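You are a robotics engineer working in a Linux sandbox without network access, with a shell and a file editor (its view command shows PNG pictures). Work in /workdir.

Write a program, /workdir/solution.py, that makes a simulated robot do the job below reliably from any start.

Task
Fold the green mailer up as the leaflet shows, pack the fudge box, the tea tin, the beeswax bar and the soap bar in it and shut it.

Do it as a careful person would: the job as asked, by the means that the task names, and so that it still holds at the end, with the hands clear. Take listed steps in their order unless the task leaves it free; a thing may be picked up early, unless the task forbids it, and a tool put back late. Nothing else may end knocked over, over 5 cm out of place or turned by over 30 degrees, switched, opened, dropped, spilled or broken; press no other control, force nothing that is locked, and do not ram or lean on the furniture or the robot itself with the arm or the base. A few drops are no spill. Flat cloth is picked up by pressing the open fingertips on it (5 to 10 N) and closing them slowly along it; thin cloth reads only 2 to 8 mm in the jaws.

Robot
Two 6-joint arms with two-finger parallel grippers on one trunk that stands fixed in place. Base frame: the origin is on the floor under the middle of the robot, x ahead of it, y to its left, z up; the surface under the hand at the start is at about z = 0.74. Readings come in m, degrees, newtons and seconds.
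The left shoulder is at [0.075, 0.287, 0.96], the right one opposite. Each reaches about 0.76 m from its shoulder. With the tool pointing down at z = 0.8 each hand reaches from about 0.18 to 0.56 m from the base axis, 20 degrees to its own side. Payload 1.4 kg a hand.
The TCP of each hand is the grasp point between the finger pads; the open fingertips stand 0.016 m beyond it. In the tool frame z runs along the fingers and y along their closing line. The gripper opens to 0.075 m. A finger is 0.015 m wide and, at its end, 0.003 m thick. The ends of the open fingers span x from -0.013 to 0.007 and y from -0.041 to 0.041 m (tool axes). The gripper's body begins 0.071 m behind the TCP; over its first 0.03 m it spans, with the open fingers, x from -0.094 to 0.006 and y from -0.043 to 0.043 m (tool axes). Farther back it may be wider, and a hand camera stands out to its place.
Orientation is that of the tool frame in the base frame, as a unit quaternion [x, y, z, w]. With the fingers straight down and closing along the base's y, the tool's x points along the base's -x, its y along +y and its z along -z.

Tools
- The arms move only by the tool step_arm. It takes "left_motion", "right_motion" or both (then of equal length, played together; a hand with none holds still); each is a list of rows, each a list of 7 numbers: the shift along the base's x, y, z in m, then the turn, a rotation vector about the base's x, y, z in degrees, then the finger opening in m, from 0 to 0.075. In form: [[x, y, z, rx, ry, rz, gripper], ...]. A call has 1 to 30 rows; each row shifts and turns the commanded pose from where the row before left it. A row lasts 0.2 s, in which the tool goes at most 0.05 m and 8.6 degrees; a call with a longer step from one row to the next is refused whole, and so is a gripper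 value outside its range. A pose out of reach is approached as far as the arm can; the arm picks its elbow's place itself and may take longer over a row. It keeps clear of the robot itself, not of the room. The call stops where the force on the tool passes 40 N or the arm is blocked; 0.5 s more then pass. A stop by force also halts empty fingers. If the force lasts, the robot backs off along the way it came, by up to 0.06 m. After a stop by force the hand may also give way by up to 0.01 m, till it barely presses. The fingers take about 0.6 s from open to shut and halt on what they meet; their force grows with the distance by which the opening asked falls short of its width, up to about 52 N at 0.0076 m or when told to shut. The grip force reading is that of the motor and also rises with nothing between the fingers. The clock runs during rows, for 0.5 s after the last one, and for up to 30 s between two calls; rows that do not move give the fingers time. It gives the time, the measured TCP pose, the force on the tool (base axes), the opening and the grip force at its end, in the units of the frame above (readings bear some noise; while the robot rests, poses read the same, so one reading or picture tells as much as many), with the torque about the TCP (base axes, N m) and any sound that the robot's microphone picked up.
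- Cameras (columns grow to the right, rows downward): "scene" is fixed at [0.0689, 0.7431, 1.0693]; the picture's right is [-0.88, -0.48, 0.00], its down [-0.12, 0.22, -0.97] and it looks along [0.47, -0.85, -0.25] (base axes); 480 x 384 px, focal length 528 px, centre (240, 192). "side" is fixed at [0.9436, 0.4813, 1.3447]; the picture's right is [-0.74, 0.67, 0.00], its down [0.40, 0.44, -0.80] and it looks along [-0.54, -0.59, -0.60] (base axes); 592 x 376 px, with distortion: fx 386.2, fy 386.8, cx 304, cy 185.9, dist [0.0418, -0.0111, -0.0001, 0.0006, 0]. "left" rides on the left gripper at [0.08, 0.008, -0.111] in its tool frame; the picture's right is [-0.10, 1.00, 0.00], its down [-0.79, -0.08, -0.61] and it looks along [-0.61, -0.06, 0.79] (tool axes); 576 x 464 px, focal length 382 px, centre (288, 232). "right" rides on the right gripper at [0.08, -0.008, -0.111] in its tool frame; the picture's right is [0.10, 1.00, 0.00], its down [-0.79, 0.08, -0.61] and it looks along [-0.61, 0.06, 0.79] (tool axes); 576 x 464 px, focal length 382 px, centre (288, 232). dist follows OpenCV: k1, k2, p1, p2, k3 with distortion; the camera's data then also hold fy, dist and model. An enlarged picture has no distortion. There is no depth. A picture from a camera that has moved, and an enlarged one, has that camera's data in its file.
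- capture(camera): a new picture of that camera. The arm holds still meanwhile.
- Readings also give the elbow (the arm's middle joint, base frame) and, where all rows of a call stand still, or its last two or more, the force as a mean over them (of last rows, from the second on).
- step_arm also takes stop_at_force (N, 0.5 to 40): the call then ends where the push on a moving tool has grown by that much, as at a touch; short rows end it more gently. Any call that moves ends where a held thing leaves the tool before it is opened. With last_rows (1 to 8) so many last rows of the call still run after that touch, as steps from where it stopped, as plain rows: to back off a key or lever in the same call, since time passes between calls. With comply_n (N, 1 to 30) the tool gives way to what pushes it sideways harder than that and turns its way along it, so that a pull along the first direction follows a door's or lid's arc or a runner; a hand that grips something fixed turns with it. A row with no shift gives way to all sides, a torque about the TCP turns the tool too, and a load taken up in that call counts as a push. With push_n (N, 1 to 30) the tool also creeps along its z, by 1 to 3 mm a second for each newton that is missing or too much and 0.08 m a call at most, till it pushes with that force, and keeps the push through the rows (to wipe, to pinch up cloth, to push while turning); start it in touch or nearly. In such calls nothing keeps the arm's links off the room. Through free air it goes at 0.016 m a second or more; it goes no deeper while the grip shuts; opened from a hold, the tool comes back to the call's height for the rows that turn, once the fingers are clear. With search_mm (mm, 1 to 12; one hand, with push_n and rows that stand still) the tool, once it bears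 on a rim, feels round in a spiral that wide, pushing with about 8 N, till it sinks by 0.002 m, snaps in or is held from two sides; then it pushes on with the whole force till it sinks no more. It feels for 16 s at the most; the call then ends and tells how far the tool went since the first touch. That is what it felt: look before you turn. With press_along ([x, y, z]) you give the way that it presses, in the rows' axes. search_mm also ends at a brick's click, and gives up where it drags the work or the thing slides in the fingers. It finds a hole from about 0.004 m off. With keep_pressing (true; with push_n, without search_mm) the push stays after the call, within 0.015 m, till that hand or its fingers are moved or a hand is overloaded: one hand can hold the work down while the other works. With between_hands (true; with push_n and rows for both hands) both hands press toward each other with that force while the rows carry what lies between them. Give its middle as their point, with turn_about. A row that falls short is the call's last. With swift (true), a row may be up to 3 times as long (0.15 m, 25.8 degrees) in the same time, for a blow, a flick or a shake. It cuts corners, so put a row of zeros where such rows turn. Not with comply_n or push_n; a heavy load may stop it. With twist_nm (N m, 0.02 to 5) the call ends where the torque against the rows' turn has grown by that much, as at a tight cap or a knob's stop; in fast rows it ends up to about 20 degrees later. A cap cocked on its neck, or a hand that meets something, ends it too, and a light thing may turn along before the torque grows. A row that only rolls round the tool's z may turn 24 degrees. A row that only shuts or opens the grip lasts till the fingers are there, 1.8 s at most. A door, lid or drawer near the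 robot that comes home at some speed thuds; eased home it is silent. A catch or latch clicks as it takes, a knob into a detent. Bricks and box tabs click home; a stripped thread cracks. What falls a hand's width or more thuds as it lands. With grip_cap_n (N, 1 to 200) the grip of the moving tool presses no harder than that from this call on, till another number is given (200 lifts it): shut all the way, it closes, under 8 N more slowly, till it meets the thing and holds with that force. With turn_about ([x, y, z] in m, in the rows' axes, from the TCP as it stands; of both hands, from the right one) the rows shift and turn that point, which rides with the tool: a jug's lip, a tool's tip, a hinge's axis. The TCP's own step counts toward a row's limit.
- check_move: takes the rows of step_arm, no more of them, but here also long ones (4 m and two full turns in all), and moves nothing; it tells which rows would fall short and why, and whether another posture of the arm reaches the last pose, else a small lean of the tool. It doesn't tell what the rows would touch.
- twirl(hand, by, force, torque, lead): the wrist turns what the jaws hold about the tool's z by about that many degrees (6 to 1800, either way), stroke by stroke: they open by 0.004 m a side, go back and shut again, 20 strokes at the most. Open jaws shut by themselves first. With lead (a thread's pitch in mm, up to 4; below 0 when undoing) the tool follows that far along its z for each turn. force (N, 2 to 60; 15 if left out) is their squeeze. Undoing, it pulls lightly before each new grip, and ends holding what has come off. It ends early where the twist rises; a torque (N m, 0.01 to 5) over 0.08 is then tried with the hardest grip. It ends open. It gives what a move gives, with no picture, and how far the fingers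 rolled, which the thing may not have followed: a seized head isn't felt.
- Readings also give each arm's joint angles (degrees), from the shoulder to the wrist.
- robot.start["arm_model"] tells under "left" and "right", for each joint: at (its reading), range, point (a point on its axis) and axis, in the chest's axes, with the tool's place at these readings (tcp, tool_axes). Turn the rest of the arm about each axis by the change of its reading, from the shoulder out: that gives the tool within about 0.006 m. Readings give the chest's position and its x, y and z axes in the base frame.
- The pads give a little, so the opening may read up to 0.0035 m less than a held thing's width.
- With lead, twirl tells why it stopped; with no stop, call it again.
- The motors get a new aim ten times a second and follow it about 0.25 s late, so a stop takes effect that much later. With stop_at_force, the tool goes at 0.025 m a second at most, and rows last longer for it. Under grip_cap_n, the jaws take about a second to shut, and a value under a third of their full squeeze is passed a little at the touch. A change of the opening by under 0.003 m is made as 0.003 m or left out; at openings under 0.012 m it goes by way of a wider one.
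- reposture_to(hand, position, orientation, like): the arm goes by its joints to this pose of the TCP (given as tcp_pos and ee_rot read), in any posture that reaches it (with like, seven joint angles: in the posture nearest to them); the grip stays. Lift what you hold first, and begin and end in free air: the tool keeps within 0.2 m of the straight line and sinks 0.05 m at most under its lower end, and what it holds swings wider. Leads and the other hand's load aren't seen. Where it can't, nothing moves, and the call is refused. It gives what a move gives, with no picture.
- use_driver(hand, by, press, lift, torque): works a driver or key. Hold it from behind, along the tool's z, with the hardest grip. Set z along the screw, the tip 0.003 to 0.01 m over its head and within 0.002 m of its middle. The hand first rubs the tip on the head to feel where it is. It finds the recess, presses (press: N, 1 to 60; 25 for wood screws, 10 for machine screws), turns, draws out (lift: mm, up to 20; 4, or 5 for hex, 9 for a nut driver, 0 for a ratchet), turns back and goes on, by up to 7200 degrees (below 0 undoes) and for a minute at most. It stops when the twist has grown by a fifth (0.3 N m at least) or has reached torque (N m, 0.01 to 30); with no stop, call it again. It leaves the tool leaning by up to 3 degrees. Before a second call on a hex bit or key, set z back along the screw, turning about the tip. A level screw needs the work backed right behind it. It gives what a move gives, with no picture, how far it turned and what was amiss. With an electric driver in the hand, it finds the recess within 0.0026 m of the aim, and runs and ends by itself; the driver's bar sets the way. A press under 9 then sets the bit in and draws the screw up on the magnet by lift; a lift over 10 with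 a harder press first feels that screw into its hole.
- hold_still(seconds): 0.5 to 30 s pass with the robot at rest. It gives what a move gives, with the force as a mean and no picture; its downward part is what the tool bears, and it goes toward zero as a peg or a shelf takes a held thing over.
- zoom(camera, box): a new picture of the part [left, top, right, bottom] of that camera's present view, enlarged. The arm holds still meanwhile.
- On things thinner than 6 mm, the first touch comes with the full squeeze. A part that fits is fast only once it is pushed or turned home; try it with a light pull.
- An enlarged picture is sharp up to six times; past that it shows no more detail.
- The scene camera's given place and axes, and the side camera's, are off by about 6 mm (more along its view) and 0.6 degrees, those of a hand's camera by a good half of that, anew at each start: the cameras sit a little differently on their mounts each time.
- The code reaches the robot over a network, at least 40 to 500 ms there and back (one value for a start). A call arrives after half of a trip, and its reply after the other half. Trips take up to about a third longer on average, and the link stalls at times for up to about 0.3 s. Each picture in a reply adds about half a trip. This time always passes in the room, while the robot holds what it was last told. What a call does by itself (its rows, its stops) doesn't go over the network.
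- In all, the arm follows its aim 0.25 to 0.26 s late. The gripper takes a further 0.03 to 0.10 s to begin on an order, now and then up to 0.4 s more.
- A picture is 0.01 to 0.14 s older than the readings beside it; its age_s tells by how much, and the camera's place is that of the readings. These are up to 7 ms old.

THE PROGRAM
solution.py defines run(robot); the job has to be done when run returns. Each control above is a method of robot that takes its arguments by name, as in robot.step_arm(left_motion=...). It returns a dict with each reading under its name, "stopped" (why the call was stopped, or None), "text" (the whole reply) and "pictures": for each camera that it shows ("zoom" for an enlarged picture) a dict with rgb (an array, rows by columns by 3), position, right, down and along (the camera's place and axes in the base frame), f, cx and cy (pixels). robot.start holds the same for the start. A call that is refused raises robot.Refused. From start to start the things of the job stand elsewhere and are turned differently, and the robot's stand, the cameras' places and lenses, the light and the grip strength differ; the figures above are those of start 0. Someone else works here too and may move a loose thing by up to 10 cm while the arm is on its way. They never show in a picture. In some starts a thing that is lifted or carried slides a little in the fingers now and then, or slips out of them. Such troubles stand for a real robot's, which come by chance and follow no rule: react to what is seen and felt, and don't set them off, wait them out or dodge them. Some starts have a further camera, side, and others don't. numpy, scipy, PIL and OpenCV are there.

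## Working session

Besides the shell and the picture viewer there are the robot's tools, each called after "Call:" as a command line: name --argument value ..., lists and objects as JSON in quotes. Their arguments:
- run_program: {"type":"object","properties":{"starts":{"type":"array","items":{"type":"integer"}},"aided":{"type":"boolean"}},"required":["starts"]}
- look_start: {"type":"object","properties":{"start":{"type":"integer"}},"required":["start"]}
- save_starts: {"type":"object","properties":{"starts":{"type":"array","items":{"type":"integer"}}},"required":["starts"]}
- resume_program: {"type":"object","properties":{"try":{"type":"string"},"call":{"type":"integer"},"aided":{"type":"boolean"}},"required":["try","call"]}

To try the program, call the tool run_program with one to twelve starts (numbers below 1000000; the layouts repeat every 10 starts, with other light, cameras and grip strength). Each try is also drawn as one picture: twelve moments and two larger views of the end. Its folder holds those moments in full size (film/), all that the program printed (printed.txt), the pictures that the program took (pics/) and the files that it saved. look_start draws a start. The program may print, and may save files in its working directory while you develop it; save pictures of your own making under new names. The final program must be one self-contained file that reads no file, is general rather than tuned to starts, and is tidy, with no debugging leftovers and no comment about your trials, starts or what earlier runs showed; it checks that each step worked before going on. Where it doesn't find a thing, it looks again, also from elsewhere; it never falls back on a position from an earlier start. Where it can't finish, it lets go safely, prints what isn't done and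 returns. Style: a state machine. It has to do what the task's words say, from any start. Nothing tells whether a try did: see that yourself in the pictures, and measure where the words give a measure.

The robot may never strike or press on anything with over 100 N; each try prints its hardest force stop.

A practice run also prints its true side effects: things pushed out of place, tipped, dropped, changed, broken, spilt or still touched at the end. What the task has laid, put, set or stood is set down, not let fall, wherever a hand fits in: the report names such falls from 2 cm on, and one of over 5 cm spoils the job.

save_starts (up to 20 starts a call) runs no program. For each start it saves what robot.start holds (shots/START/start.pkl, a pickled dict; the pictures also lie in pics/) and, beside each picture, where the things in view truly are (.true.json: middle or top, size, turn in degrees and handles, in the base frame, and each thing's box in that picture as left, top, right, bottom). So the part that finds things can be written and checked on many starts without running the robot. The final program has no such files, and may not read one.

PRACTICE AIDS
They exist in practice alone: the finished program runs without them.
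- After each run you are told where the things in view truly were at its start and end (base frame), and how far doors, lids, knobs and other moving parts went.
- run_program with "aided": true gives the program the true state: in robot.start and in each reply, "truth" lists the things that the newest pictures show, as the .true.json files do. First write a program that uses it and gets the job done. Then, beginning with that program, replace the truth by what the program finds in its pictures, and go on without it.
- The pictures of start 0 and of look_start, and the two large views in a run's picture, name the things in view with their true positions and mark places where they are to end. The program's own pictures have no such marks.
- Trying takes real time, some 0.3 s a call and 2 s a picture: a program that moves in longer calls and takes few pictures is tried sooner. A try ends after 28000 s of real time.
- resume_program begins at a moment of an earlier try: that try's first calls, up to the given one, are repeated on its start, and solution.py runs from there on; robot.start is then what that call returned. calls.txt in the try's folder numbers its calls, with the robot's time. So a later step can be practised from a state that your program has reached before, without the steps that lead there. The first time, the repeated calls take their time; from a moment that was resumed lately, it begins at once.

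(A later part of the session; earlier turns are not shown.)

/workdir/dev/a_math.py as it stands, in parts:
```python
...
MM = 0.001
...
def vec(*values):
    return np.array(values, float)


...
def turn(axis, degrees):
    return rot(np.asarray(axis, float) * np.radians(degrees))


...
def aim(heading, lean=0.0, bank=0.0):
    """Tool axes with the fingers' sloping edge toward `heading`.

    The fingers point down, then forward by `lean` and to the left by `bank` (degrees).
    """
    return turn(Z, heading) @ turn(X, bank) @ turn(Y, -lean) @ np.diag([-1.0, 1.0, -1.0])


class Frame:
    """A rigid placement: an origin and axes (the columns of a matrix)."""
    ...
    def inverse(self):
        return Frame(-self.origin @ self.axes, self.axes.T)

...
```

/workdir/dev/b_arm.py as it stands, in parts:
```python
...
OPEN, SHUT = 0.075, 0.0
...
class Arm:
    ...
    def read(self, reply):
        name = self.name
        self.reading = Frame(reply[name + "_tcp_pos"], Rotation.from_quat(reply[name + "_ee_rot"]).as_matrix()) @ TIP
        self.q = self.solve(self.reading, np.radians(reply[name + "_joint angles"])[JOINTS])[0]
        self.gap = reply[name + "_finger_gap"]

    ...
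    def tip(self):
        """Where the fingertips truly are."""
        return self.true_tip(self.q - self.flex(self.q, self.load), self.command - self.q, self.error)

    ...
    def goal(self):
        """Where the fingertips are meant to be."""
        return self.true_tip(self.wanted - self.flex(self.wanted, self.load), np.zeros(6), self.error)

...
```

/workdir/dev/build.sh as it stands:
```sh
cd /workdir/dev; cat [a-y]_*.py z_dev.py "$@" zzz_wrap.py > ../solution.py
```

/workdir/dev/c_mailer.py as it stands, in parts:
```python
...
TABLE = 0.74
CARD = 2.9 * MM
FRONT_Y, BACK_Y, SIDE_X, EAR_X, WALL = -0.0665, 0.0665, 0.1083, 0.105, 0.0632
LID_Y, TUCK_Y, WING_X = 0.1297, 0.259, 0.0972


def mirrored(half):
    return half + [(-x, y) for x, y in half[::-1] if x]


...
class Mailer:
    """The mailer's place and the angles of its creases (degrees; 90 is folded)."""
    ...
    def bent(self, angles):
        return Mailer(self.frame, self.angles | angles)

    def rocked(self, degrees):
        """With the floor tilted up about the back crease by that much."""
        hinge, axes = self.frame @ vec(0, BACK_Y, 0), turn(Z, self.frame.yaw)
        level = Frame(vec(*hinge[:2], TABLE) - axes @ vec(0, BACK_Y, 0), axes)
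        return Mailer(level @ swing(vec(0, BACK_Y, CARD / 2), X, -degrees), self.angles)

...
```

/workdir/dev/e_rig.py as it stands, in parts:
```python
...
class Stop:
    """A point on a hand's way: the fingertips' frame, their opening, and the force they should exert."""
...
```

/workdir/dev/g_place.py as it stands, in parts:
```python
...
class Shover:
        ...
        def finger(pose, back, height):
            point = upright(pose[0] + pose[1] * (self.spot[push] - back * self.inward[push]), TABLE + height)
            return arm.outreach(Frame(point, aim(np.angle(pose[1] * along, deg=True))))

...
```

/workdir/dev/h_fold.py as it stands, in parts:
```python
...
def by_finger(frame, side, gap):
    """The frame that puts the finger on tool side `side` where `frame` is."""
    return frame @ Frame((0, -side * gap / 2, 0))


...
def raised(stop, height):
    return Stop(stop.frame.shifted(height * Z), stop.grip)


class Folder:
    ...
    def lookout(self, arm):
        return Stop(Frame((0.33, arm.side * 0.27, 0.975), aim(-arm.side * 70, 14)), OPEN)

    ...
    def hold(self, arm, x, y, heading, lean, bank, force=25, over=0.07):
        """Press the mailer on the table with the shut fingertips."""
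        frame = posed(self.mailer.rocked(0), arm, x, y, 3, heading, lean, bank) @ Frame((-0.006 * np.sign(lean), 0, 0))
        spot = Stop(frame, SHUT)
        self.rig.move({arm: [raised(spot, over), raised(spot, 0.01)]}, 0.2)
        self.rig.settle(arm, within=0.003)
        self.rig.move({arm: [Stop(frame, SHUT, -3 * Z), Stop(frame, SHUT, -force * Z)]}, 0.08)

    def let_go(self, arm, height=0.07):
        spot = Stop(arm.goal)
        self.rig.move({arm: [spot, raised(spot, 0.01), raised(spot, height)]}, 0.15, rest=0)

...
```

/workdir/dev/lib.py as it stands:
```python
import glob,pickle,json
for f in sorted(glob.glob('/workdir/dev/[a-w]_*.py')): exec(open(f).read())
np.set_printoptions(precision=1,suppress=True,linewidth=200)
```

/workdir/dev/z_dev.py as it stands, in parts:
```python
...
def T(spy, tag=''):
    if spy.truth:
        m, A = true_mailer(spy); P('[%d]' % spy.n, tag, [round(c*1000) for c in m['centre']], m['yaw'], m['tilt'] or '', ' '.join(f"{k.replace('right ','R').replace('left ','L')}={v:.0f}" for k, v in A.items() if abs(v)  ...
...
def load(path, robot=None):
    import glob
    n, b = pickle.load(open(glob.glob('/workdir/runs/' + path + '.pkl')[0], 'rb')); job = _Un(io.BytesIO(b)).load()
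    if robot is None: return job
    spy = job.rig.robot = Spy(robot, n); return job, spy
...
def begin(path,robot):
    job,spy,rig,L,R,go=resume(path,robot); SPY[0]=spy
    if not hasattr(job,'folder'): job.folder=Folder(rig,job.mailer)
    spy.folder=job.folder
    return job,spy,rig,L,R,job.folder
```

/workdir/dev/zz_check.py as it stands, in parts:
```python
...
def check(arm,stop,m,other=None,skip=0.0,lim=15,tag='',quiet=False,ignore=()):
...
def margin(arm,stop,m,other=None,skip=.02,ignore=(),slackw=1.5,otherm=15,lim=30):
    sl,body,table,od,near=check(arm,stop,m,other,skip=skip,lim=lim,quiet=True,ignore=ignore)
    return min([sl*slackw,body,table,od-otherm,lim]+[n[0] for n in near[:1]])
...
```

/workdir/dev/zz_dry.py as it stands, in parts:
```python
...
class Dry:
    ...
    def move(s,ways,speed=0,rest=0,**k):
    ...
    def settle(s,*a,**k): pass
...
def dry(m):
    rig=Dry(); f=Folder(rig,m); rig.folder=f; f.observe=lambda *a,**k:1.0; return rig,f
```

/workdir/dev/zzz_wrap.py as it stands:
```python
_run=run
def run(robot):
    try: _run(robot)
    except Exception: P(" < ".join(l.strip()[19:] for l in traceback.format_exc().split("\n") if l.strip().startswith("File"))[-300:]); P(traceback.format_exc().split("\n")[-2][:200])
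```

```bash
/workdir/log | cut -c1-220
```

```text
/workdir/runs/047_start0
[131] l at [-88.7  41.1  17.8] miss [-3.2  1.2  1. ] r0 g0.0 [385, -38, 752] -89.0 9 back=10 front=65
[134] l at [-87.8  42.    9.2] miss [-2.3  2.5  2.5] r1 g0.0 P [  1.3  -0.  -20.2] [383, -38, 741] -89.0  back=11 front=65
[136] r at [ 143.2 -103.6   79.2] miss [-2.1 -1.2  0.7] r0 g39.9 [383, -38, 741] -89.0  back=11
[137] r at [147.1 -81.3  25.5] miss [ 1.8 -2.9 -1.3] r1 g39.9 [383, -38, 741] -89.0  back=11
[138] r at [146.4 -78.9  27. ] miss [ 1.1 -0.5  0.2] r0 g2.1 [383, -38, 741] -89.0  back=11
[139] r at [132.8 -52.4  39.4] miss [-0.8  0.3  0.7] r1 g2.1 P [-0.2  0.   0.1] [383, -38, 741] -89.0  Rfront ear=45 back=11
[140] r at [140.2 -60.4  35.2] miss [ 0.6 -0.7 -0.2] r1 g2.1 [383, -38, 742] -89.0  Rfront ear=32 back=11
[141] r at [140.6 -61.6  36. ] miss [-0.6  0.8  1.8] r0 g50.0 [383, -38, 741] -89.0  Rfront ear=21 back=11
[142] r at [142.  -64.4  34.6] miss [ 0.8 -2.   0.4] r1 g2.1 [383, -38, 742] -89.0  Rfront ear=26 back=11
[143] r at [118.2 -43.9  43.9] miss [-0.9  0.4  1.3] r0 g2.1 P [-0.2  0.3 -0.7] [383, -38, 741] -89.0  Rfront ear=70 back=11 front=66
[144] r at [133.5 -53.6  39.5] miss [ 0.1 -1.1  0.6] r1 g2.1 [383, -38, 742] -89.0  Rfront ear=46 back=11
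[145] r at [135.  -54.   39.6] miss [-0.7  0.9  1.9] r0 g50.4 [383, -38, 741] -89.0  Rfront ear=35 back=11
[146] r at [136.8 -56.   38.9] miss [ 1.1 -1.2  1.2] r0 g2.1 [383, -38, 742] -89.0  Rfront ear=41 back=11
[147] r at [103.9 -40.8  45.7] miss [-1.5  1.3  2. ] r0 g2.1 P [-0.1  0.4 -1.1] [383, -38, 741] -89.0  Rfront ear=90 back=11 front=66
[148] r at [127.2 -48.6  42.3] miss [ 0.2 -0.7  1.3] r1 g2.1 [383, -38, 742] -89.0  Rfront ear=58 back=11
[149] r at [129.2 -50.3  41.7] miss [-0.6 -0.5  1.7] r1 g49.8 [383, -38, 741] -89.0  Rfront ear=46 back=11
[150] r at [130.2 -51.   41.4] miss [ 0.3 -1.2  1.3] r0 g2.1 [383, -38, 741] -89.0  Rfront ear=52 back=11
[151] r at [ 88.4 -44.1  44.3] miss [-3.3  0.2  1.7] r1 g2.1 P [ 0.1  0.3 -1. ] [383, -38, 741] -89.0  Rfront ear=110 front=66 back=11
[152] r at [119.6 -45.1  43.5] miss [-0.2 -0.5  1. ] r1 g2.1 [383, -38, 742] -89.0  Rfront ear=70 back=11 front=66
[153] r at [121.2 -45.6  44.2] miss [-1.8  0.3  2.3] r1 g49.8 [383, -38, 741] -89.0  Rfront ear=58 back=11
[154] r at [123.  -46.5  43.6] miss [-0.  -0.6  1.7] r1 g2.1 [383, -38, 742] -89.0  Rfront ear=65 back=11
[155] r at [ 74.9 -51.1  41.9] miss [-4.9 -0.5  2.2] r1 g2.1 P [ 0.4  0.6 -1.5] [383, -38, 741] -89.0  Rfront ear=130 front=66 back=11
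[156] r at [115.1 -43.7  44.7] miss [-0.6 -0.3  1.7] r1 g2.1 [383, -38, 741] -89.0  Rfront ear=76 back=11 front=66
[157] r at [118.1 -44.4  44.7] miss [-0.9 -0.1  2.1] r1 g49.6 [383, -38, 741] -89.0  Rfront ear=69 back=11 front=65
[158] r at [118.7 -45.6  44.3] miss [-0.3 -1.2  1.7] r0 g2.1 [383, -38, 742] -89.0  Rfront ear=71 back=11 front=66
[159] r at [ 63.8 -65.   35.5] miss [-5.4 -2.   1.5] r1 g2.1 P [ 0.6  1.2 -1.7] [383, -38, 741] -89.0  Rfront ear=156 front=66 back=11
[160] r at [115.2 -43.9  45.2] miss [-0.5 -0.5  2.1] r1 g2.1 [383, -38, 742] -89.0  Rfront ear=76 back=11 front=65
[161] r at [118.  -44.6  44.9] miss [-1.  -0.3  2.3] r0 g50.4 [383, -38, 741] -89.0  Rfront ear=76 back=11 front=65
[162] r at [116.8 -69.7 100.3] miss [-2.2  0.7  1.4] r0 g50.4 [383, -38, 741] -89.0  Rfront ear=76 back=11 front=65
[163] l at [-81.3  39.2  77.5] miss [ 4.2 -0.1  0.9] r1 g0.0 [384, -39, 746] -89.0 4 Rfront ear=76 back=10 front=65
```

```bash
cd /workdir/dev; python3 - <<'E'
s=open('c_mailer.py').read()
s=s.replace('''def mirrored(half):''','''CREASE_STIFFNESS = {"front": 1.0, "back": 1.0, "lid": 0.92, "tuck": 0.87, "ear": 0.27, "side": 0.65, "wing": 0.58}


def springback(angle):
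    """Where a crease comes to rest after it was bent to `angle`."""
    return max(0.565 * (angle - 8), 0)


def resistance(kind, angle, most=0):
    """The moment that holds a crease at `angle` when it has been bent to `most` before."""
    return CREASE_STIFFNESS[kind] * np.radians(max(angle - springback(max(angle, most)), 0))


def mirrored(half):''').replace('WING_X = 0.1297, 0.259, 0.0972\n\n\n','WING_X = 0.1297, 0.259, 0.0972\n')
open('c_mailer.py','w').write(s)
E
cat >> h_fold.py <<'E'

    def fold_front_ear(self, arm, most=160):
        rig, mailer, name = self.rig, self.mailer.rocked(0), arm.name + " front ear"

        def pinch(angle, height, grip, moment=0.0):
            flap = mailer.flap(name, angle)
            frame = flap @ Frame((height * MM, 0.04, 0), turn(X, -90) @ turn(Y, 82) @ aim(180))
            return Stop(frame, grip, torque=moment * np.cross(*flap.axes.T[1:]))

        now, rest = mailer.angles[name], springback(most)
        rig.move({arm: [raised(pinch(now, 85, 0.04), 0.05), pinch(now, 85, 0.04)]}, 0.2)
        rig.settle(arm, within=0.003)
        rig.move({arm: pinch(now, 28, 0.04)}, 0.08)
        rig.move({arm: pinch(now, 28, SHUT)}, rest=3)
        way = [pinch(angle, 28, SHUT, resistance("ear", angle, most * back))
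               for back, angles in enumerate((np.linspace(now, most, 9), np.linspace(most, rest, 5))) for angle in angles]
        rig.move({arm: way}, 0.2)
        rig.move({arm: pinch(rest, 28, 0.03)}, rest=2)
        rig.move({arm: [pinch(rest, 85, 0.03), raised(pinch(rest, 85, 0.03), 0.05)]}, 0.15, rest=0)
        self.mailer = mailer.bent({name: rest})

    def curled(self, arm, outer, top):
        return self.mailer.rocked(0).bent({arm.name + " outer": outer, arm.name + " top": top, arm.name + " inner": top})

    def lift_side(self, arm, most=24):
        """Curl a side flap off the table by its edge, with the pad of one finger."""
        rig, bias = self.rig, np.zeros(3)
        table = self.mailer.rocked(0).flap(arm.name + " outer", 0).axes

        def edge(angle, off=0.0, force=0.0, lift=0.0, down=0.0):
            mailer = self.curled(arm, angle, angle)
            point = mailer.flap(arm.name + " inner") @ vec(0, INNER + off, -CARD / 2)
            axes = table @ turn(X, 0.3 * angle - 3.5) @ aim(0)
            push = -force * mailer.flap(arm.name + " outer").axes[:, 1] + (lift - down) * Z
            return Stop(by_finger(Frame(point + bias, axes), 1, OPEN), OPEN, push)

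        rig.move({arm: [raised(edge(0, 0.007), height) for height in (0.09, 0.02, 0.008)]}, 0.2, rest=3)
        rig.settle(arm, within=0.002)
        rig.move({arm: edge(0, 0.006, down=2)}, 0.03)
        bias = (arm.tip.origin - arm.goal.origin) * Z
        rig.move({arm: [edge(0, -0.002, down=1.5), edge(0, 0, 4, down=2), edge(0, 0, 4, down=15), edge(0, 0, 5, down=15)]}, 0.06)
        rig.move({arm: [edge(angle, 0, 5, 0.5) for angle in np.linspace(0, most, 9)]}, 0.1)
        rest = springback(most)
        rig.move({arm: [edge(angle, 0, force) for angle, force in ((most - 5, 4), (rest + 4, 3), (rest, 0))] + [edge(rest, 0.015)]}, 0.08)
        self.mailer = self.curled(arm, rest, rest)

    def roll_way(self, arm):
        table = self.mailer.rocked(0).flap(arm.name + " outer", 0)

        def rolling(outer, top, reach, height=None, gap=0.0, bank=45.0, off=0.0, firm=1.0):
            """One fingertip `reach` along the inner wall, the other `height` up the outer wall or else in the air."""
            mailer = self.curled(arm, outer, top)
            wall, flap = mailer.flap(arm.name + " outer"), mailer.flap(arm.name + " inner")
            upper = flap @ vec(0, reach * MM, -CARD / 2 - off * MM)
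            force = firm * resistance("side", top) / ((reach + 3) * MM) * flap.axes[:, 2]
            axis = np.cross(*wall.axes.T[1:])
            if height is None:
                lower = upper + gap * MM * table.axes @ turn(X, -bank)[:, 1]
                support = 0 * force
            else:
                lower = wall @ vec(0, height * MM, -CARD / 2)
                moment = resistance("side", outer) - np.cross(upper - wall.origin, force) @ axis
                support = max(moment, 0) / (height * MM) * wall.axes[:, 2]
                _, across, up = (lower - upper) @ table.axes
                bank = np.degrees(np.arctan2(-up, across))
            frame = Frame((upper + lower) / 2, table.axes @ turn(X, -bank) @ aim(0, 22))
            stop = Stop(frame, np.linalg.norm(upper - lower), force + support, np.cross(upper - lower, force - support) / 2)
            stop.mailer = mailer
            return stop

        now = self.mailer.angles[arm.name + " outer"], self.mailer.angles[arm.name + " top"]
        entry = [rolling(*now, 75, off=14, firm=0), rolling(*now, 44, off=10, firm=0)]
        way = [rolling(30, 15, 42, gap=12, off=3), rolling(40, 19, 38, gap=22, bank=46, off=3), rolling(50, 22, 35, gap=35, bank=48, off=3),
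               rolling(64, 26, 35, gap=50, bank=50, off=3), rolling(76, 28, 38, 48, off=2), rolling(88, 30, 42, 48, off=1),
               rolling(90, 40, 45, 46), rolling(90, 50, 45, 43), rolling(90, 60, 45, 38), rolling(90, 68, 45, 32),
               rolling(90, 75, 45, 26), rolling(90, 82, 45, 21), rolling(90, 90, 45, 19)]
        return entry, way

    def roll_side(self, arm):
        rig = self.rig
        entry, way = self.roll_way(arm)
        rig.move({arm: entry[0]}, 0.12)
        rig.settle(arm, within=0.002)
        rig.move({arm: entry[1]}, 0.06)
        for stop in way:
            rig.move({arm: stop}, 0.08)
        rig.move({arm: Stop(way[-1].frame, SHUT)}, rest=4)
        rig.move({arm: Stop(way[-1].frame, 0.03)}, rest=3)
        rig.move({arm: raised(Stop(way[-1].frame, 0.03), 0.09)}, 0.1)
E
sed -i 's/^LID_Y, TUCK_Y, WING_X = 0.1297, 0.259, 0.0972/LID_Y, TUCK_Y, WING_X, INNER = 0.1297, 0.259, 0.0972, 0.0607/' c_mailer.py
cat > e6.py <<'E'
def test(f):
    rig=f.rig; L,R=rig.left,rig.right
    m=f.mailer=f.mailer.rocked(0)
    f.hold(L,90,40,90,40,0,15)
    f.fold_front_ear(R)
    rig.move({R:f.lookout(R)},.25)
    f.let_go(L)
    f.hold(L,30,10,90,35,0,20)
    f.lift_side(R)
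    f.roll_side(R)
    f.let_go(L)
def run(robot):
    job,spy,rig,L,R,f=begin('042*/f',robot); test(f)
E
cat > /tmp/c2.py <<'E'
exec(open('/workdir/dev/zz_dry.py').read()); exec(open('/workdir/dev/e6.py').read())
rig,f=dry(Mailer(Frame((.385,-.034,TABLE),turn(Z,-89)),{'front':65,'back':10})); test(f)
f.mailer=f.curled(R,9,9)
for s in sum(f.roll_way(R),[]): print((f.mailer.frame.inverse()@s.frame.origin)*1000,round(s.grip*1000),f.mailer.frame.axes.T@s.load[:3],s.load[3:]*10,s.frame.axes[:,2])
E
python3 /tmp/c2.py | grep -v 'ear:' | cut -c1-200; sh build.sh e6.py
```

```text
hold:52 l
hold:54 l [0]9:floor/finger [1]9:floor/finger
test:6 r
let_go:58 l [0]9:floor/finger
hold:52 l
hold:54 l [0]10:floor/finger [1]10:floor/finger
lift_side:145 r
lift_side:147 r
lift_side:149 r [0]9:right inner/finger [1]9:right inner/finger [2]9:right inner/finger [3]9:right inner/finger
lift_side:150 r [0]9:right inner/finger
lift_side:152 r
roll_side:190 r
roll_side:192 r [0]-1:right inner/finger
roll_side:194 r [0]1:right inner/finger
roll_side:194 r [0]4:right inner/finger
roll_side:194 r [0]7:right inner/finger
roll_side:194 r
roll_side:194 r [0]7:right outer/finger
roll_side:194 r [0]6:right outer/finger,9:right inner/finger
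roll_side:194 r [0]5:right outer/finger,8:right inner/finger,10:right top/finger
roll_side:194 r [0]3:right outer/finger,7:right top/finger,8:right inner/finger
roll_side:194 r other 29@0 [0]1:right outer/finger,4:right top/finger,7:right inner/finger
roll_side:194 r other 23@0 [0]1:right outer/finger,2:right top/finger,6:right front ear/finger
roll_side:194 r other 21@0 [0]0:right outer/finger,1:right top/finger,4:right front ear/finger
roll_side:194 r other 12@0 [0]0:right outer/finger,1:right top/finger,2:right front ear/finger
roll_side:194 r other -16@0 [0]-1:right outer/finger,-1:right top/finger,1:right front ear/finger
roll_side:195 r other 17@0 [0]1:right front ear/finger
roll_side:196 r other 17@0 [0]6:right front ear/finger
roll_side:197 r other 29@0
let_go:58 l other 22@2 [0]10:floor/finger
[250.5   0.   33.6] 0 [0. 0. 0.] [0. 0. 0.] [ 0.4  0.7 -0.7]
[221.1   0.   23.1] 0 [0. 0. 0.] [0. 0. 0.] [ 0.4  0.7 -0.7]
[196.6   0.   67.4] 12 [-2.4  0.   1.4] [-0. -0. -0.] [ 0.4  0.7 -0.7]
[179.8   0.   75.8] 22 [-3.5  0.   0.7] [-0.2 -0.  -0. ] [ 0.4  0.7 -0.6]
[164.5  -0.   78.1] 35 [-4.2  0.  -0.3] [-0.6 -0.   0. ] [ 0.4  0.7 -0.6]
[140.7   0.   78.8] 50 [-4.2  0.  -2.1] [-1.1 -0.   0. ] [ 0.4  0.7 -0.6]
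[110.2  -0.   73.6] 56 [-4.7 -0.  -2.8] [-0.9 -0.  -0. ] [ 0.4  0.9 -0.4]
[92.3 -0.  71.9] 59 [-5.2 -0.  -3.7] [-0.6 -0.   0. ] [ 0.4  0.7 -0.6]
[84.9  0.  63.1] 59 [-4.8 -0.  -5.1] [-0.8 -0.   0. ] [ 0.4  0.5 -0.8]
[84.3  0.  53.4] 54 [-4.9  0.  -6.1] [-0.9 -0.   0. ] [ 0.4  0.3 -0.9]
[86.4  0.  43. ] 47 [-6.2  0.  -6.3] [-1. -0.  0.] [ 0.4  0.1 -0.9]
[89.9  0.  34.5] 40 [-9.2 -0.  -5.6] [-0.9 -0.  -0. ] [ 0.4  0.1 -0.9]
[94.1  0.  27.7] 31 [-14.1  -0.   -4.4] [-0.6 -0.  -0. ] [ 0.4  0.  -0.9]
[99.   0.  22.5] 22 [-21.1   0.   -2.6] [-0.3 -0.  -0. ] [ 0.4  0.  -0.9]
[105.1   0.   20. ] 9 [-25.6   0.    0. ] [-0.2 -0.   0. ] [ 0.4 -0.1 -0.9]
```

```bash
cd /workdir/dev; python3 - <<'E'
s=open('h_fold.py').read()
s=s.replace("support = max(moment, 0) / (height * MM) * wall.axes[:, 2]","support = max(moment, 0) / 0.055 * wall.axes[:, 2]").replace("bank = np.degrees(np.arctan2(-up, across))","bank = max(np.degrees(np.arctan2(-up, across)), 0)")
s=s.replace("rolling(76, 28, 38, 48, off=2), rolling(88, 30, 42, 48, off=1)","rolling(76, 28, 40, gap=56, bank=52, off=2), rolling(88, 30, 42, 48, off=1)")
s=s.replace("np.cross(upper - lower, force - support) / 2)","np.cross(upper - frame.origin, force) + np.cross(wall @ vec(0, 0.055, 0) - frame.origin, support))")
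s=s.replace("entry = [rolling(*now, 75, off=14, firm=0), rolling(*now, 44, off=10, firm=0)]","entry = [rolling(*now, 75, off=17, firm=0), rolling(*now, 44, off=11, firm=0)]")
open('h_fold.py','w').write(s)
E
sed -i 's/f.hold(L,30,10,90,35,0,20)/f.hold(L,45,10,90,40,0,19)/' e6.py; python3 /tmp/c2.py | grep -v 'ear:' | cut -c1-200 | tail -24; sh build.sh e6.py
```

```text
roll_side:194 r [0]1:right outer/finger,4:right top/finger,7:right inner/finger
roll_side:194 r [0]1:right outer/finger,2:right top/finger,6:right front ear/finger
roll_side:194 r [0]0:right outer/finger,1:right top/finger,4:right front ear/finger
roll_side:194 r [0]0:right outer/finger,1:right top/finger,2:right front ear/finger
roll_side:194 r [0]0:right inner/finger,0:right outer/finger,0:right top/finger
roll_side:195 r [0]1:right front ear/finger
roll_side:196 r [0]9:right front ear/finger
roll_side:197 r
let_go:58 l [0]9:floor/finger
[251.9   0.   30.9] 0 [0. 0. 0.] [0. 0. 0.] [ 0.4  0.7 -0.7]
[221.6   0.   22.2] 0 [0. 0. 0.] [0. 0. 0.] [ 0.4  0.7 -0.7]
[196.6   0.   67.4] 12 [-2.4  0.   1.4] [-0. -0. -0.] [ 0.4  0.7 -0.7]
[179.8   0.   75.8] 22 [-3.5  0.   0.7] [-0.2 -0.   0. ] [ 0.4  0.7 -0.6]
[164.5  -0.   78.1] 35 [-4.2  0.  -0.3] [-0.6 -0.   0. ] [ 0.4  0.7 -0.6]
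[140.7   0.   78.8] 50 [-4.2  0.  -2.1] [-1.1 -0.   0. ] [ 0.4  0.7 -0.6]
[115.1  -0.   78.9] 56 [-3.3  0.  -2.9] [-1.2 -0.   0. ] [ 0.4  0.7 -0.6]
[92.3 -0.  71.9] 59 [-4.8 -0.  -3.7] [-0.9 -0.  -0. ] [ 0.4  0.7 -0.6]
[84.9  0.  63.1] 59 [-4.2 -0.  -5.1] [-1.2 -0.   0. ] [ 0.4  0.5 -0.8]
[84.3  0.  53.4] 54 [-3.6  0.  -6.1] [-1.6 -0.   0. ] [ 0.4  0.3 -0.9]
[86.4  0.  43. ] 47 [-3.2 -0.  -6.3] [-2.3 -0.   0. ] [ 0.4  0.1 -0.9]
[89.9  0.  34.5] 40 [-2.9  0.  -5.6] [-3.  -0.1  0. ] [ 0.4  0.1 -0.9]
[94.1  0.  27.7] 31 [-2.7  0.  -4.4] [-3.6 -0.1  0. ] [ 0.4  0.  -0.9]
[99.   0.  22.5] 22 [-2.4  0.  -2.6] [-4.2 -0.1  0. ] [ 0.4  0.  -0.9]
[105.1   0.   20. ] 9 [-2.1  0.  -0. ] [-4.6 -0.1  0. ] [ 0.4  0.  -0.9]
```

Call:
resume_program --try "042_start0" --call 130 --aided true

```text
start 0: the program ran to its end; ended at 351 s after 37 calls; force stops 0; side effects: gift mailer is still touched; gift mailer right side is still touched; gift mailer right inner is still touched; picture: runs/048_start0/film.png
truly, at the start (base frame, m): green mailer middle [0.453, 0.0, 0.741], turned -147.0 degrees; fudge box middle [0.4, 0.282, 0.749], turned -10.0 degrees; green mailer inside top [0.455, -0.003, 0.743], turned -147.0 degrees; tea tin middle [0.587, 0.245, 0.749], turned 179.0 degrees; beeswax bar middle [0.386, -0.454, 0.748], turned -100.0 degrees; soap bar middle [0.293, -0.324, 0.749], turned 179.0 degrees; green mailer right back ear middle [0.393, -0.154, 0.741], turned to 0.0 degrees (shut 90.0, open 0.0); green mailer right lid wing middle [0.459, -0.23, 0.741], turned to 0.0 degrees (shut 90.0, open 0.0); green mailer right inner wall middle [0.278, -0.114, 0.741], turned to 0.0 degrees (shut 90.0, open 0.0); green mailer right wall top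 middle [0.306, -0.095, 0.741], turned to 0.0 degrees (shut 90.0, open 0.0); green mailer right front ear middle [0.287, 0.007, 0.741], turned to -0.0 degrees (shut 90.0, open 0.0); green mailer right outer wall middle [0.335, -0.076, 0.741], turned to 0.0 degrees (shut 90.0, open 0.0); green mailer front wall middle [0.399, 0.082, 0.741], turned to 0.0 degrees (shut 90.0, open 0.0); green mailer back wall middle [0.506, -0.082, 0.741], turned to -0.0 degrees (shut 90.0, open 0.0); green mailer lid middle [0.559, -0.162, 0.741], turned to 0.0 degrees (shut 90.0, open 0.0); green mailer tuck flap middle [0.61, -0.24, 0.741], turned to -0.0 degrees (shut 90.0, open 0.0)
truly, at the end (base frame, m): green mailer middle [0.384, -0.038, 0.741], turned -88.0 degrees; fudge box middle [0.4, 0.282, 0.749], turned -10.0 degrees; green mailer inside top [0.388, -0.037, 0.743], turned -88.0 degrees; tea tin middle [0.587, 0.245, 0.749], turned 179.0 degrees; beeswax bar middle [0.386, -0.454, 0.748], turned -100.0 degrees; soap bar middle [0.289, -0.339, 0.749], turned 159.0 degrees; green mailer right wall top middle [0.387, -0.126, 0.799], turned to 124.6 degrees (shut 90.0, open 0.0); green mailer right outer wall middle [0.387, -0.137, 0.772], turned to 106.7 degrees (shut 90.0, open 0.0); green mailer right inner wall middle [0.386, -0.106, 0.771], turned to 4.2 degrees (shut 90.0, open 0.0); green mailer right front ear middle [0.304, -0.115, 0.768], turned to 170.1 degrees (shut 90.0, open 0.0); green mailer left outer wall middle [0.381, 0.102, 0.742], turned to 0.2 degrees (shut 90.0, open 0.0); green mailer back wall middle [0.482, -0.035, 0.747], turned to 10.4 degrees (shut 90.0, open 0.0); green mailer front wall middle [0.297, -0.04, 0.765], turned to 48.3 degrees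 (shut 90.0, open 0.0); green mailer left back ear middle [0.477, 0.1, 0.747], turned to 0.0 degrees (shut 90.0, open 0.0); green mailer right back ear middle [0.484, -0.17, 0.747], turned to 1.0 degrees (shut 90.0, open 0.0); green mailer left wall top middle [0.38, 0.137, 0.742], turned to -0.2 degrees (shut 90.0, open 0.0)
truly, parts that move: green mailer right back ear turns from 90 (shut) to 0 (open) degrees: 0 at the start, 0 to 1.3 on the way, 1 at the end; green mailer right lid wing turns from 90 (shut) to 0 (open) degrees: 0 at the start, 0 to 0 on the way, 0 at the end; green mailer right inner wall turns from 90 (shut) to 0 (open) degrees: 0 at the start, 0 to 14.7 on the way, 4.2 at the end; green mailer right wall top turns from 90 (shut) to 0 (open) degrees: 0 at the start, 0 to 124.6 on the way, 124.6 at the end; green mailer right front ear turns from 90 (shut) to 0 (open) degrees: -0 at the start, -0 to 170.1 on the way, 170.1 at the end; green mailer right outer wall turns from 90 (shut) to 0 (open) degrees: 0 at the start, 0 to 119.7 on the way, 106.7 at the end; green mailer front wall turns from 90 (shut) to 0 (open) degrees: 0 at the start, 0 to 66 on the way, 48.3 at the end; green mailer back wall turns from 90 (shut) to 0 (open) degrees: -0 at the start, -0 to 10.9 on the way, 10.4 at the end
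```

```bash
/workdir/log | cut -c1-220
```

```text
/workdir/runs/048_start0
[131] l at [-88.7  41.1  17.8] miss [-3.2  1.2  1. ] r0 g0.0 [385, -38, 752] -89.0 9 back=10 front=65
[134] l at [-87.3  42.3   9.2] miss [-1.8  2.7  2.5] r1 g0.0 P [  1.1  -0.2 -15.9] [383, -38, 741] -89.0  back=11 front=65
[136] r at [ 143.5 -104.7   78.1] miss [-1.8 -2.4 -0.4] r1 g39.9 [383, -38, 741] -89.0  back=11
[138] r at [144.8 -80.1  26.6] miss [-0.6 -1.8 -0.3] r0 g39.9 [383, -38, 741] -89.0  back=11
[139] r at [144.4 -78.7  27.5] miss [-1.  -0.4  0.7] r0 g2.1 [383, -38, 741] -89.0  back=11
[141] r at [109.2 -41.8  43.1] miss [ 0.9  0.4 -0.4] r1 g2.1 [384, -39, 742] -88.0  Rfront ear=86 back=11 front=65
[142] r at [108.8 -41.4  45.2] miss [0.6 0.8 1.6] r1 g30.0 [384, -39, 741] -88.0  Rfront ear=81 back=11 front=65
[143] r at [112.8 -63.8 146.6] miss [4.5 2.4 1.3] r0 g30.0 [384, -39, 741] -88.0  back=11 Rfront ear=81 front=65
[144] r at [234.4 -60.  234.1] miss [-0.2  1.  -0.9] r0 g75.0 [384, -39, 741] -88.0  back=11 front=65 Rfront ear=81
[145] l at [-84.9  43.4  79. ] miss [0.7 3.8 2.3] r1 g0.0 [386, -39, 754] -88.0 10 back=11 front=65 Rfront ear=81
[146] l at [-41.1   9.7  16.1] miss [-0.6 -0.2 -0.7] r0 g0.0 [385, -39, 747] -88.0 5 back=10 front=65 Rfront ear=81
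[147] l at [-42.6   8.6   8.3] miss [-2.  -0.8  1.6] r0 g0.0 P [  0.7  -0.  -19.9] [384, -39, 741] -88.0  back=10 front=65 Rfront ear=81
[148] r at [207.4   2.1  11.7] miss [-0.7  2.2  1.4] r1 g75.0 [384, -39, 741] -88.0  back=10 front=65 Rfront ear=81
[150] r at [207.9  -1.7   5.6] miss [ 0.8 -1.6  3.3] r0 g75.0 P [-0.2  0.3 -3.7] [384, -39, 741] -88.0  back=10 front=65 Rfront ear=81
[151] r at [202.6  -2.3   6.1] miss [ 1.6 -2.4  0.6] r1 g75.0 P [ -5.1   0.4 -15.1] [384, -39, 741] -88.0  back=10 front=65 Rfront ear=81
[152] r at [142.7  -1.6  91. ] miss [-10.3  -1.5   1. ] r3 g75.0 P [-2.   0.3 -1.3] [384, -39, 741] -88.0  Rinner=15 Rtop=48 Rfront ear=81 Router=20 back=10 front=65
[153] r at [205.4  -1.   50.2] miss [-1.8 -0.9 -0.2] r0 g75.0 [384, -39, 741] -88.0  Rtop=22 Router=6 back=10 front=65 Rfront ear=81
[154] r at [252.3  -2.   29.8] miss [ 0.5 -1.9 -1.3] r1 g0.0 [384, -39, 741] -88.0  Rtop=19 back=10 front=65 Router=4 Rfront ear=81
[156] r at [226.3   0.7  23.6] miss [4.8 0.8 1.3] r1 g0.0 [384, -39, 741] -88.0  Rtop=21 Router=4 back=10 front=65 Rfront ear=81
[157] r at [195.9   0.3  71.3] miss [-0.6  0.5  3.9] r1 g12.0 P [-3.1  0.4 -0.6] [384, -39, 741] -88.0  Rinner=5 Rtop=34 Router=26 back=10 front=65 Rfront ear=81
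[158] r at [177.9  -0.6  80.6] miss [-1.9 -0.5  4.9] r1 g21.8 P [-4.4  0.8 -1.4] [384, -39, 741] -88.0  Rinner=8 Rtop=43 Router=35 back=10 Rfront ear=81 front=65
[159] r at [160.   -2.4  84.8] miss [-4.6 -2.3  6.7] r1 g34.7 P [-4.4  0.8 -2.1] [384, -39, 741] -88.0  Rinner=9 Rtop=44 Router=48 Rfront ear=81 back=10 front=65
[160] r at [136.4  -3.2  86. ] miss [-4.3 -3.1  7.2] r2 g49.8 P [-5.2  1.5 -4. ] [384, -39, 741] -88.0  Rinner=9 Rtop=43 Router=64 Rfront ear=81 back=10 front=65
[161] r at [112.   -3.6  80.4] miss [-3.  -3.5  1.6] r1 g55.9 P [-2.1  0.5 -3. ] [384, -39, 741] -88.0  Rtop=45 Rinner=9 Router=79 Rfront ear=84 back=10 front=64
[162] r at [88.  -4.3 72.4] miss [-4.3 -4.2  0.5] r1 g59.0 P [-2.  -0.1 -2.6] [384, -39, 741] -88.0  Rtop=41 Rinner=8 Router=97 Rfront ear=112 back=10 front=65
[163] r at [80.3 -4.8 65. ] miss [-4.6 -4.7  2. ] r2 g58.8 P [-2.9  0.6 -5.5] [384, -39, 741] -88.0  Rtop=51 Rinner=12 Router=104 Rfront ear=133 back=10 front=65
[164] r at [74.6 -4.1 54.7] miss [-9.7 -4.   1.3] r3 g54.0 P [-0.6  0.8 -5.2] [384, -39, 741] -88.0  Rtop=66 Rinner=11 Router=109 Rfront ear=151 back=10 front=63
[165] r at [72.2 -3.9 42.2] miss [-14.2  -3.9  -0.8] r3 g47.3 P [ 0.2  0.3 -3.5] [384, -39, 741] -88.0  Rtop=86 Router=116 Rinner=11 Rfront ear=158 back=10 front=54
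[166] r at [74.1 -3.7 37.7] miss [-15.8  -3.7   3.2] r4 g38.6 P [-0.4  1.6 -6.7] [384, -39, 741] -88.0  Rtop=100 Router=120 Rinner=9 Rfront ear=167 back=10 front=48
   [167] stopped in row 2 (right hand): the held thing left the tool; the commanded pose is now the measured one
 line 1319, in run <  line 1316, in run <  line 1313, in test <  line 1118, in roll_side <  line 1286, in _logged <  line 691, in move <  line 661, in send
<run_path>.Trouble: the arm stopped short: stopped in row 2 (right hand): the held thing left the tool; the commanded pose is now the measured one
```

```bash
cd /workdir/dev; cat > /tmp/c5.py <<'E'
exec(open('/workdir/dev/zz_check.py').read())
m=Mailer(Frame((.39,0,TABLE),turn(Z,-90)),{'back':10})
def pin(m,wall,th,e,r,d,lam,hd,g=0,lid=0,name=None):
    name=name or f'right {wall} ear'
    mm=m.bent({wall:th,name:e,'lid':lid}); fl=mm.flap(name)
    return mm,Stop(fl@Frame((r*MM,d*MM,0),turn(X,-90)@turn(Y,lam)@aim(hd)),g,-10*Z)
for hd in (0,180):
  for lam in (25,35,45):
    out=[]
    for th in (10,35,60,90,120,145,162):
        best=max((margin(R,*pin(m,'front',th,e,42,20,lam,hd)[::-1],ignore=('right front ear','front')),-abs(e),e) for e in range(-50,61,10))
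        out.append(f'{th}:e{best[2]} {best[0]:.0f}')
    print('front',hd,lam,*out,sep=' | ')
m=m.bent({'front':86})
for hd in (0,180):
  for lam in (0,15,30,45):
    out=[]
    for th in (15,35,60,90,120,145,162):
        best=max((margin(R,*pin(m,'back',th,e,22,12,lam,hd,name='right wing',lid=min(0,152-th))[::-1],ignore=('right wing','lid')),-abs(e),e) for e in range(-50,61,10))
        out.append(f'{th}:w{best[2]} {best[0]:.0f}')
    print('wing',hd,lam,*out,sep=' | ')
E
python3 /tmp/c5.py
```

```text
front | 0 | 25 | 10:e40 -109 | 35:e20 -17 | 60:e20 8 | 90:e0 -7 | 120:e-30 26 | 145:e-30 30 | 162:e-40 30
front | 0 | 35 | 10:e60 -85 | 35:e30 -17 | 60:e20 17 | 90:e0 20 | 120:e-20 30 | 145:e-30 30 | 162:e-50 30
front | 0 | 45 | 10:e60 -27 | 35:e30 -17 | 60:e30 13 | 90:e0 30 | 120:e-10 30 | 145:e-20 30 | 162:e-50 16
front | 180 | 25 | 10:e20 -22 | 35:e50 30 | 60:e60 29 | 90:e0 -12 | 120:e-10 -24 | 145:e-10 -29 | 162:e0 -88
front | 180 | 35 | 10:e30 -22 | 35:e60 27 | 60:e50 30 | 90:e-10 7 | 120:e-10 -6 | 145:e-10 -16 | 162:e-10 -28
front | 180 | 45 | 10:e50 -22 | 35:e60 6 | 60:e30 30 | 90:e0 22 | 120:e-10 12 | 145:e-10 -4 | 162:e-20 -88
wing | 0 | 0 | 15:w60 30 | 35:w60 30 | 60:w50 14 | 90:w0 -80 | 120:w0 -119 | 145:w0 -186 | 162:w0 -215
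wing | 0 | 15 | 15:w60 -41 | 35:w40 30 | 60:w40 30 | 90:w0 12 | 120:w-10 11 | 145:w-10 9 | 162:w-10 -2
wing | 0 | 30 | 15:w60 -148 | 35:w60 -1 | 60:w20 26 | 90:w0 26 | 120:w0 26 | 145:w-20 17 | 162:w-30 1
wing | 0 | 45 | 15:w60 -210 | 35:w60 -118 | 60:w30 1 | 90:w30 1 | 120:w30 1 | 145:w-30 1 | 162:w-40 0
wing | 180 | 0 | 15:w0 -81 | 35:w0 -230 | 60:w0 -301 | 90:w0 -257 | 120:w-10 -77 | 145:w-50 16 | 162:w-50 16
wing | 180 | 15 | 15:w60 -363 | 35:w10 -122 | 60:w0 -13 | 90:w-10 3 | 120:w-30 15 | 145:w-50 25 | 162:w-50 24
wing | 180 | 30 | 15:w10 -266 | 35:w20 -141 | 60:w10 6 | 90:w0 14 | 120:w-40 26 | 145:w-50 30 | 162:w-50 30
wing | 180 | 45 | 15:w20 -308 | 35:w30 -192 | 60:w10 11 | 90:w0 22 | 120:w0 22 | 145:w-30 21 | 162:w-50 19
```

```bash
cd /workdir/dev; cat > /tmp/c6.py <<'E'
exec(open('/tmp/c5.py').read().split('for hd in')[0])
for th,e in ((0,45),(10,40),(35,40),(60,30),(90,0),(120,-20),(145,-30),(162,-40)):
    mm,st=pin(m.rocked(9 if th==0 else 0),'front',th,e,42,20,38,0); check(R,st,mm,ignore=('right front ear','front'),tag=f'{th} {e}'); print('     ',np.degrees(st.q).round())
m=m.bent({'front':86})
for hd,lam in ((0,22),(180,30)):
  for th,e in ((50,40),(70,25),(90,0),(120,-10),(145,-30),(162,-40)):
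    mm,st=pin(m,'back',th,e,22,12,lam,hd,name='right wing',lid=min(0,152-th)); check(R,st,mm,ignore=('right wing','lid'),tag=f'{th} {e}'); print('     ',np.degrees(st.q).round())
print(np.degrees(R.range).T)
E
python3 /tmp/c6.py
```

```text
0 45       slack   -83 body  -23 table   26 other   99 
      [  46.   39.  175.  -88.   90. -114.]
10 40      slack  -175 body  -33 table    4 other   99 
      [  44.   63.  175.  -88.   86. -112.]
35 40      slack     6 body  -17 table   61 other   99 
      [  30.    8.  166.  -26.   65. -112.]
60 30      slack    10 body   24 table   58 other   99 
      [  19.   13.  146.    7.   49. -108.]
90 0       slack    34 body   84 table   28 other   99 
      [ 12.  19. 140.   5.  40. -70.]
120 -20    slack    40 body  103 table   43 other   99 
      [ 12.  29. 123.  21.  42. -42.]
145 -30    slack    41 body  121 table   47 other   99 
      [ 11.  46.  98.  47.  44. -31.]
162 -40    slack    23 body  148 table   27 other   99 
      [ 12.  59.  79.  65.  47. -22.]
50 40      slack    42 body  195 table   76 other   99 
      [ 10.  42.  92.  19.  49. -11.]
70 25      slack    35 body  186 table   42 other   99 
      [  8.  35. 111.  -2.  37. -27.]
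90 0       slack    21 body  218 table   29 other   99 
      [  6.  39. 104.  24.  23. -76.]
120 -10    slack    19 body  132 table   27 other   99 
      [  7.  28. 128.   2.  26. -99.]
145 -30    slack   -85 body   83 table   61 other   99 
      [  12.   24.  136.    0.   39. -118.]
162 -40    slack  -108 body   67 table   54 other   99  15:right front ear/finger
      [  16.   23.  139.   -2.   48. -118.]
50 40      slack  -195 body  193 table   58 other   99 
      [  7.  39. 108.  19.  50. 118.]
70 25      slack  -127 body  183 table   41 other   99 
      [  4.  39. 117.   3.  40. 118.]
90 0       slack    25 body  210 table   41 other   99  14:right back ear/finger
      [  2.  49. 101.  28.  30.  93.]
120 -10    slack    30 body  175 table   21 other   99  14:right back ear/finger
      [  2.  41. 118.   3.  32.  75.]
145 -30    slack    41 body   99 table   39 other   99 
      [  6.  35. 124.   0.  43.  50.]
162 -40    slack    47 body   75 table   46 other   99 
      [ 10.  33. 127.  -1.  51.  43.]
[[-148.  -88.    2.  -88.    2. -118.]
 [ 173.  118.  175.   88.  178.  118.]]
```

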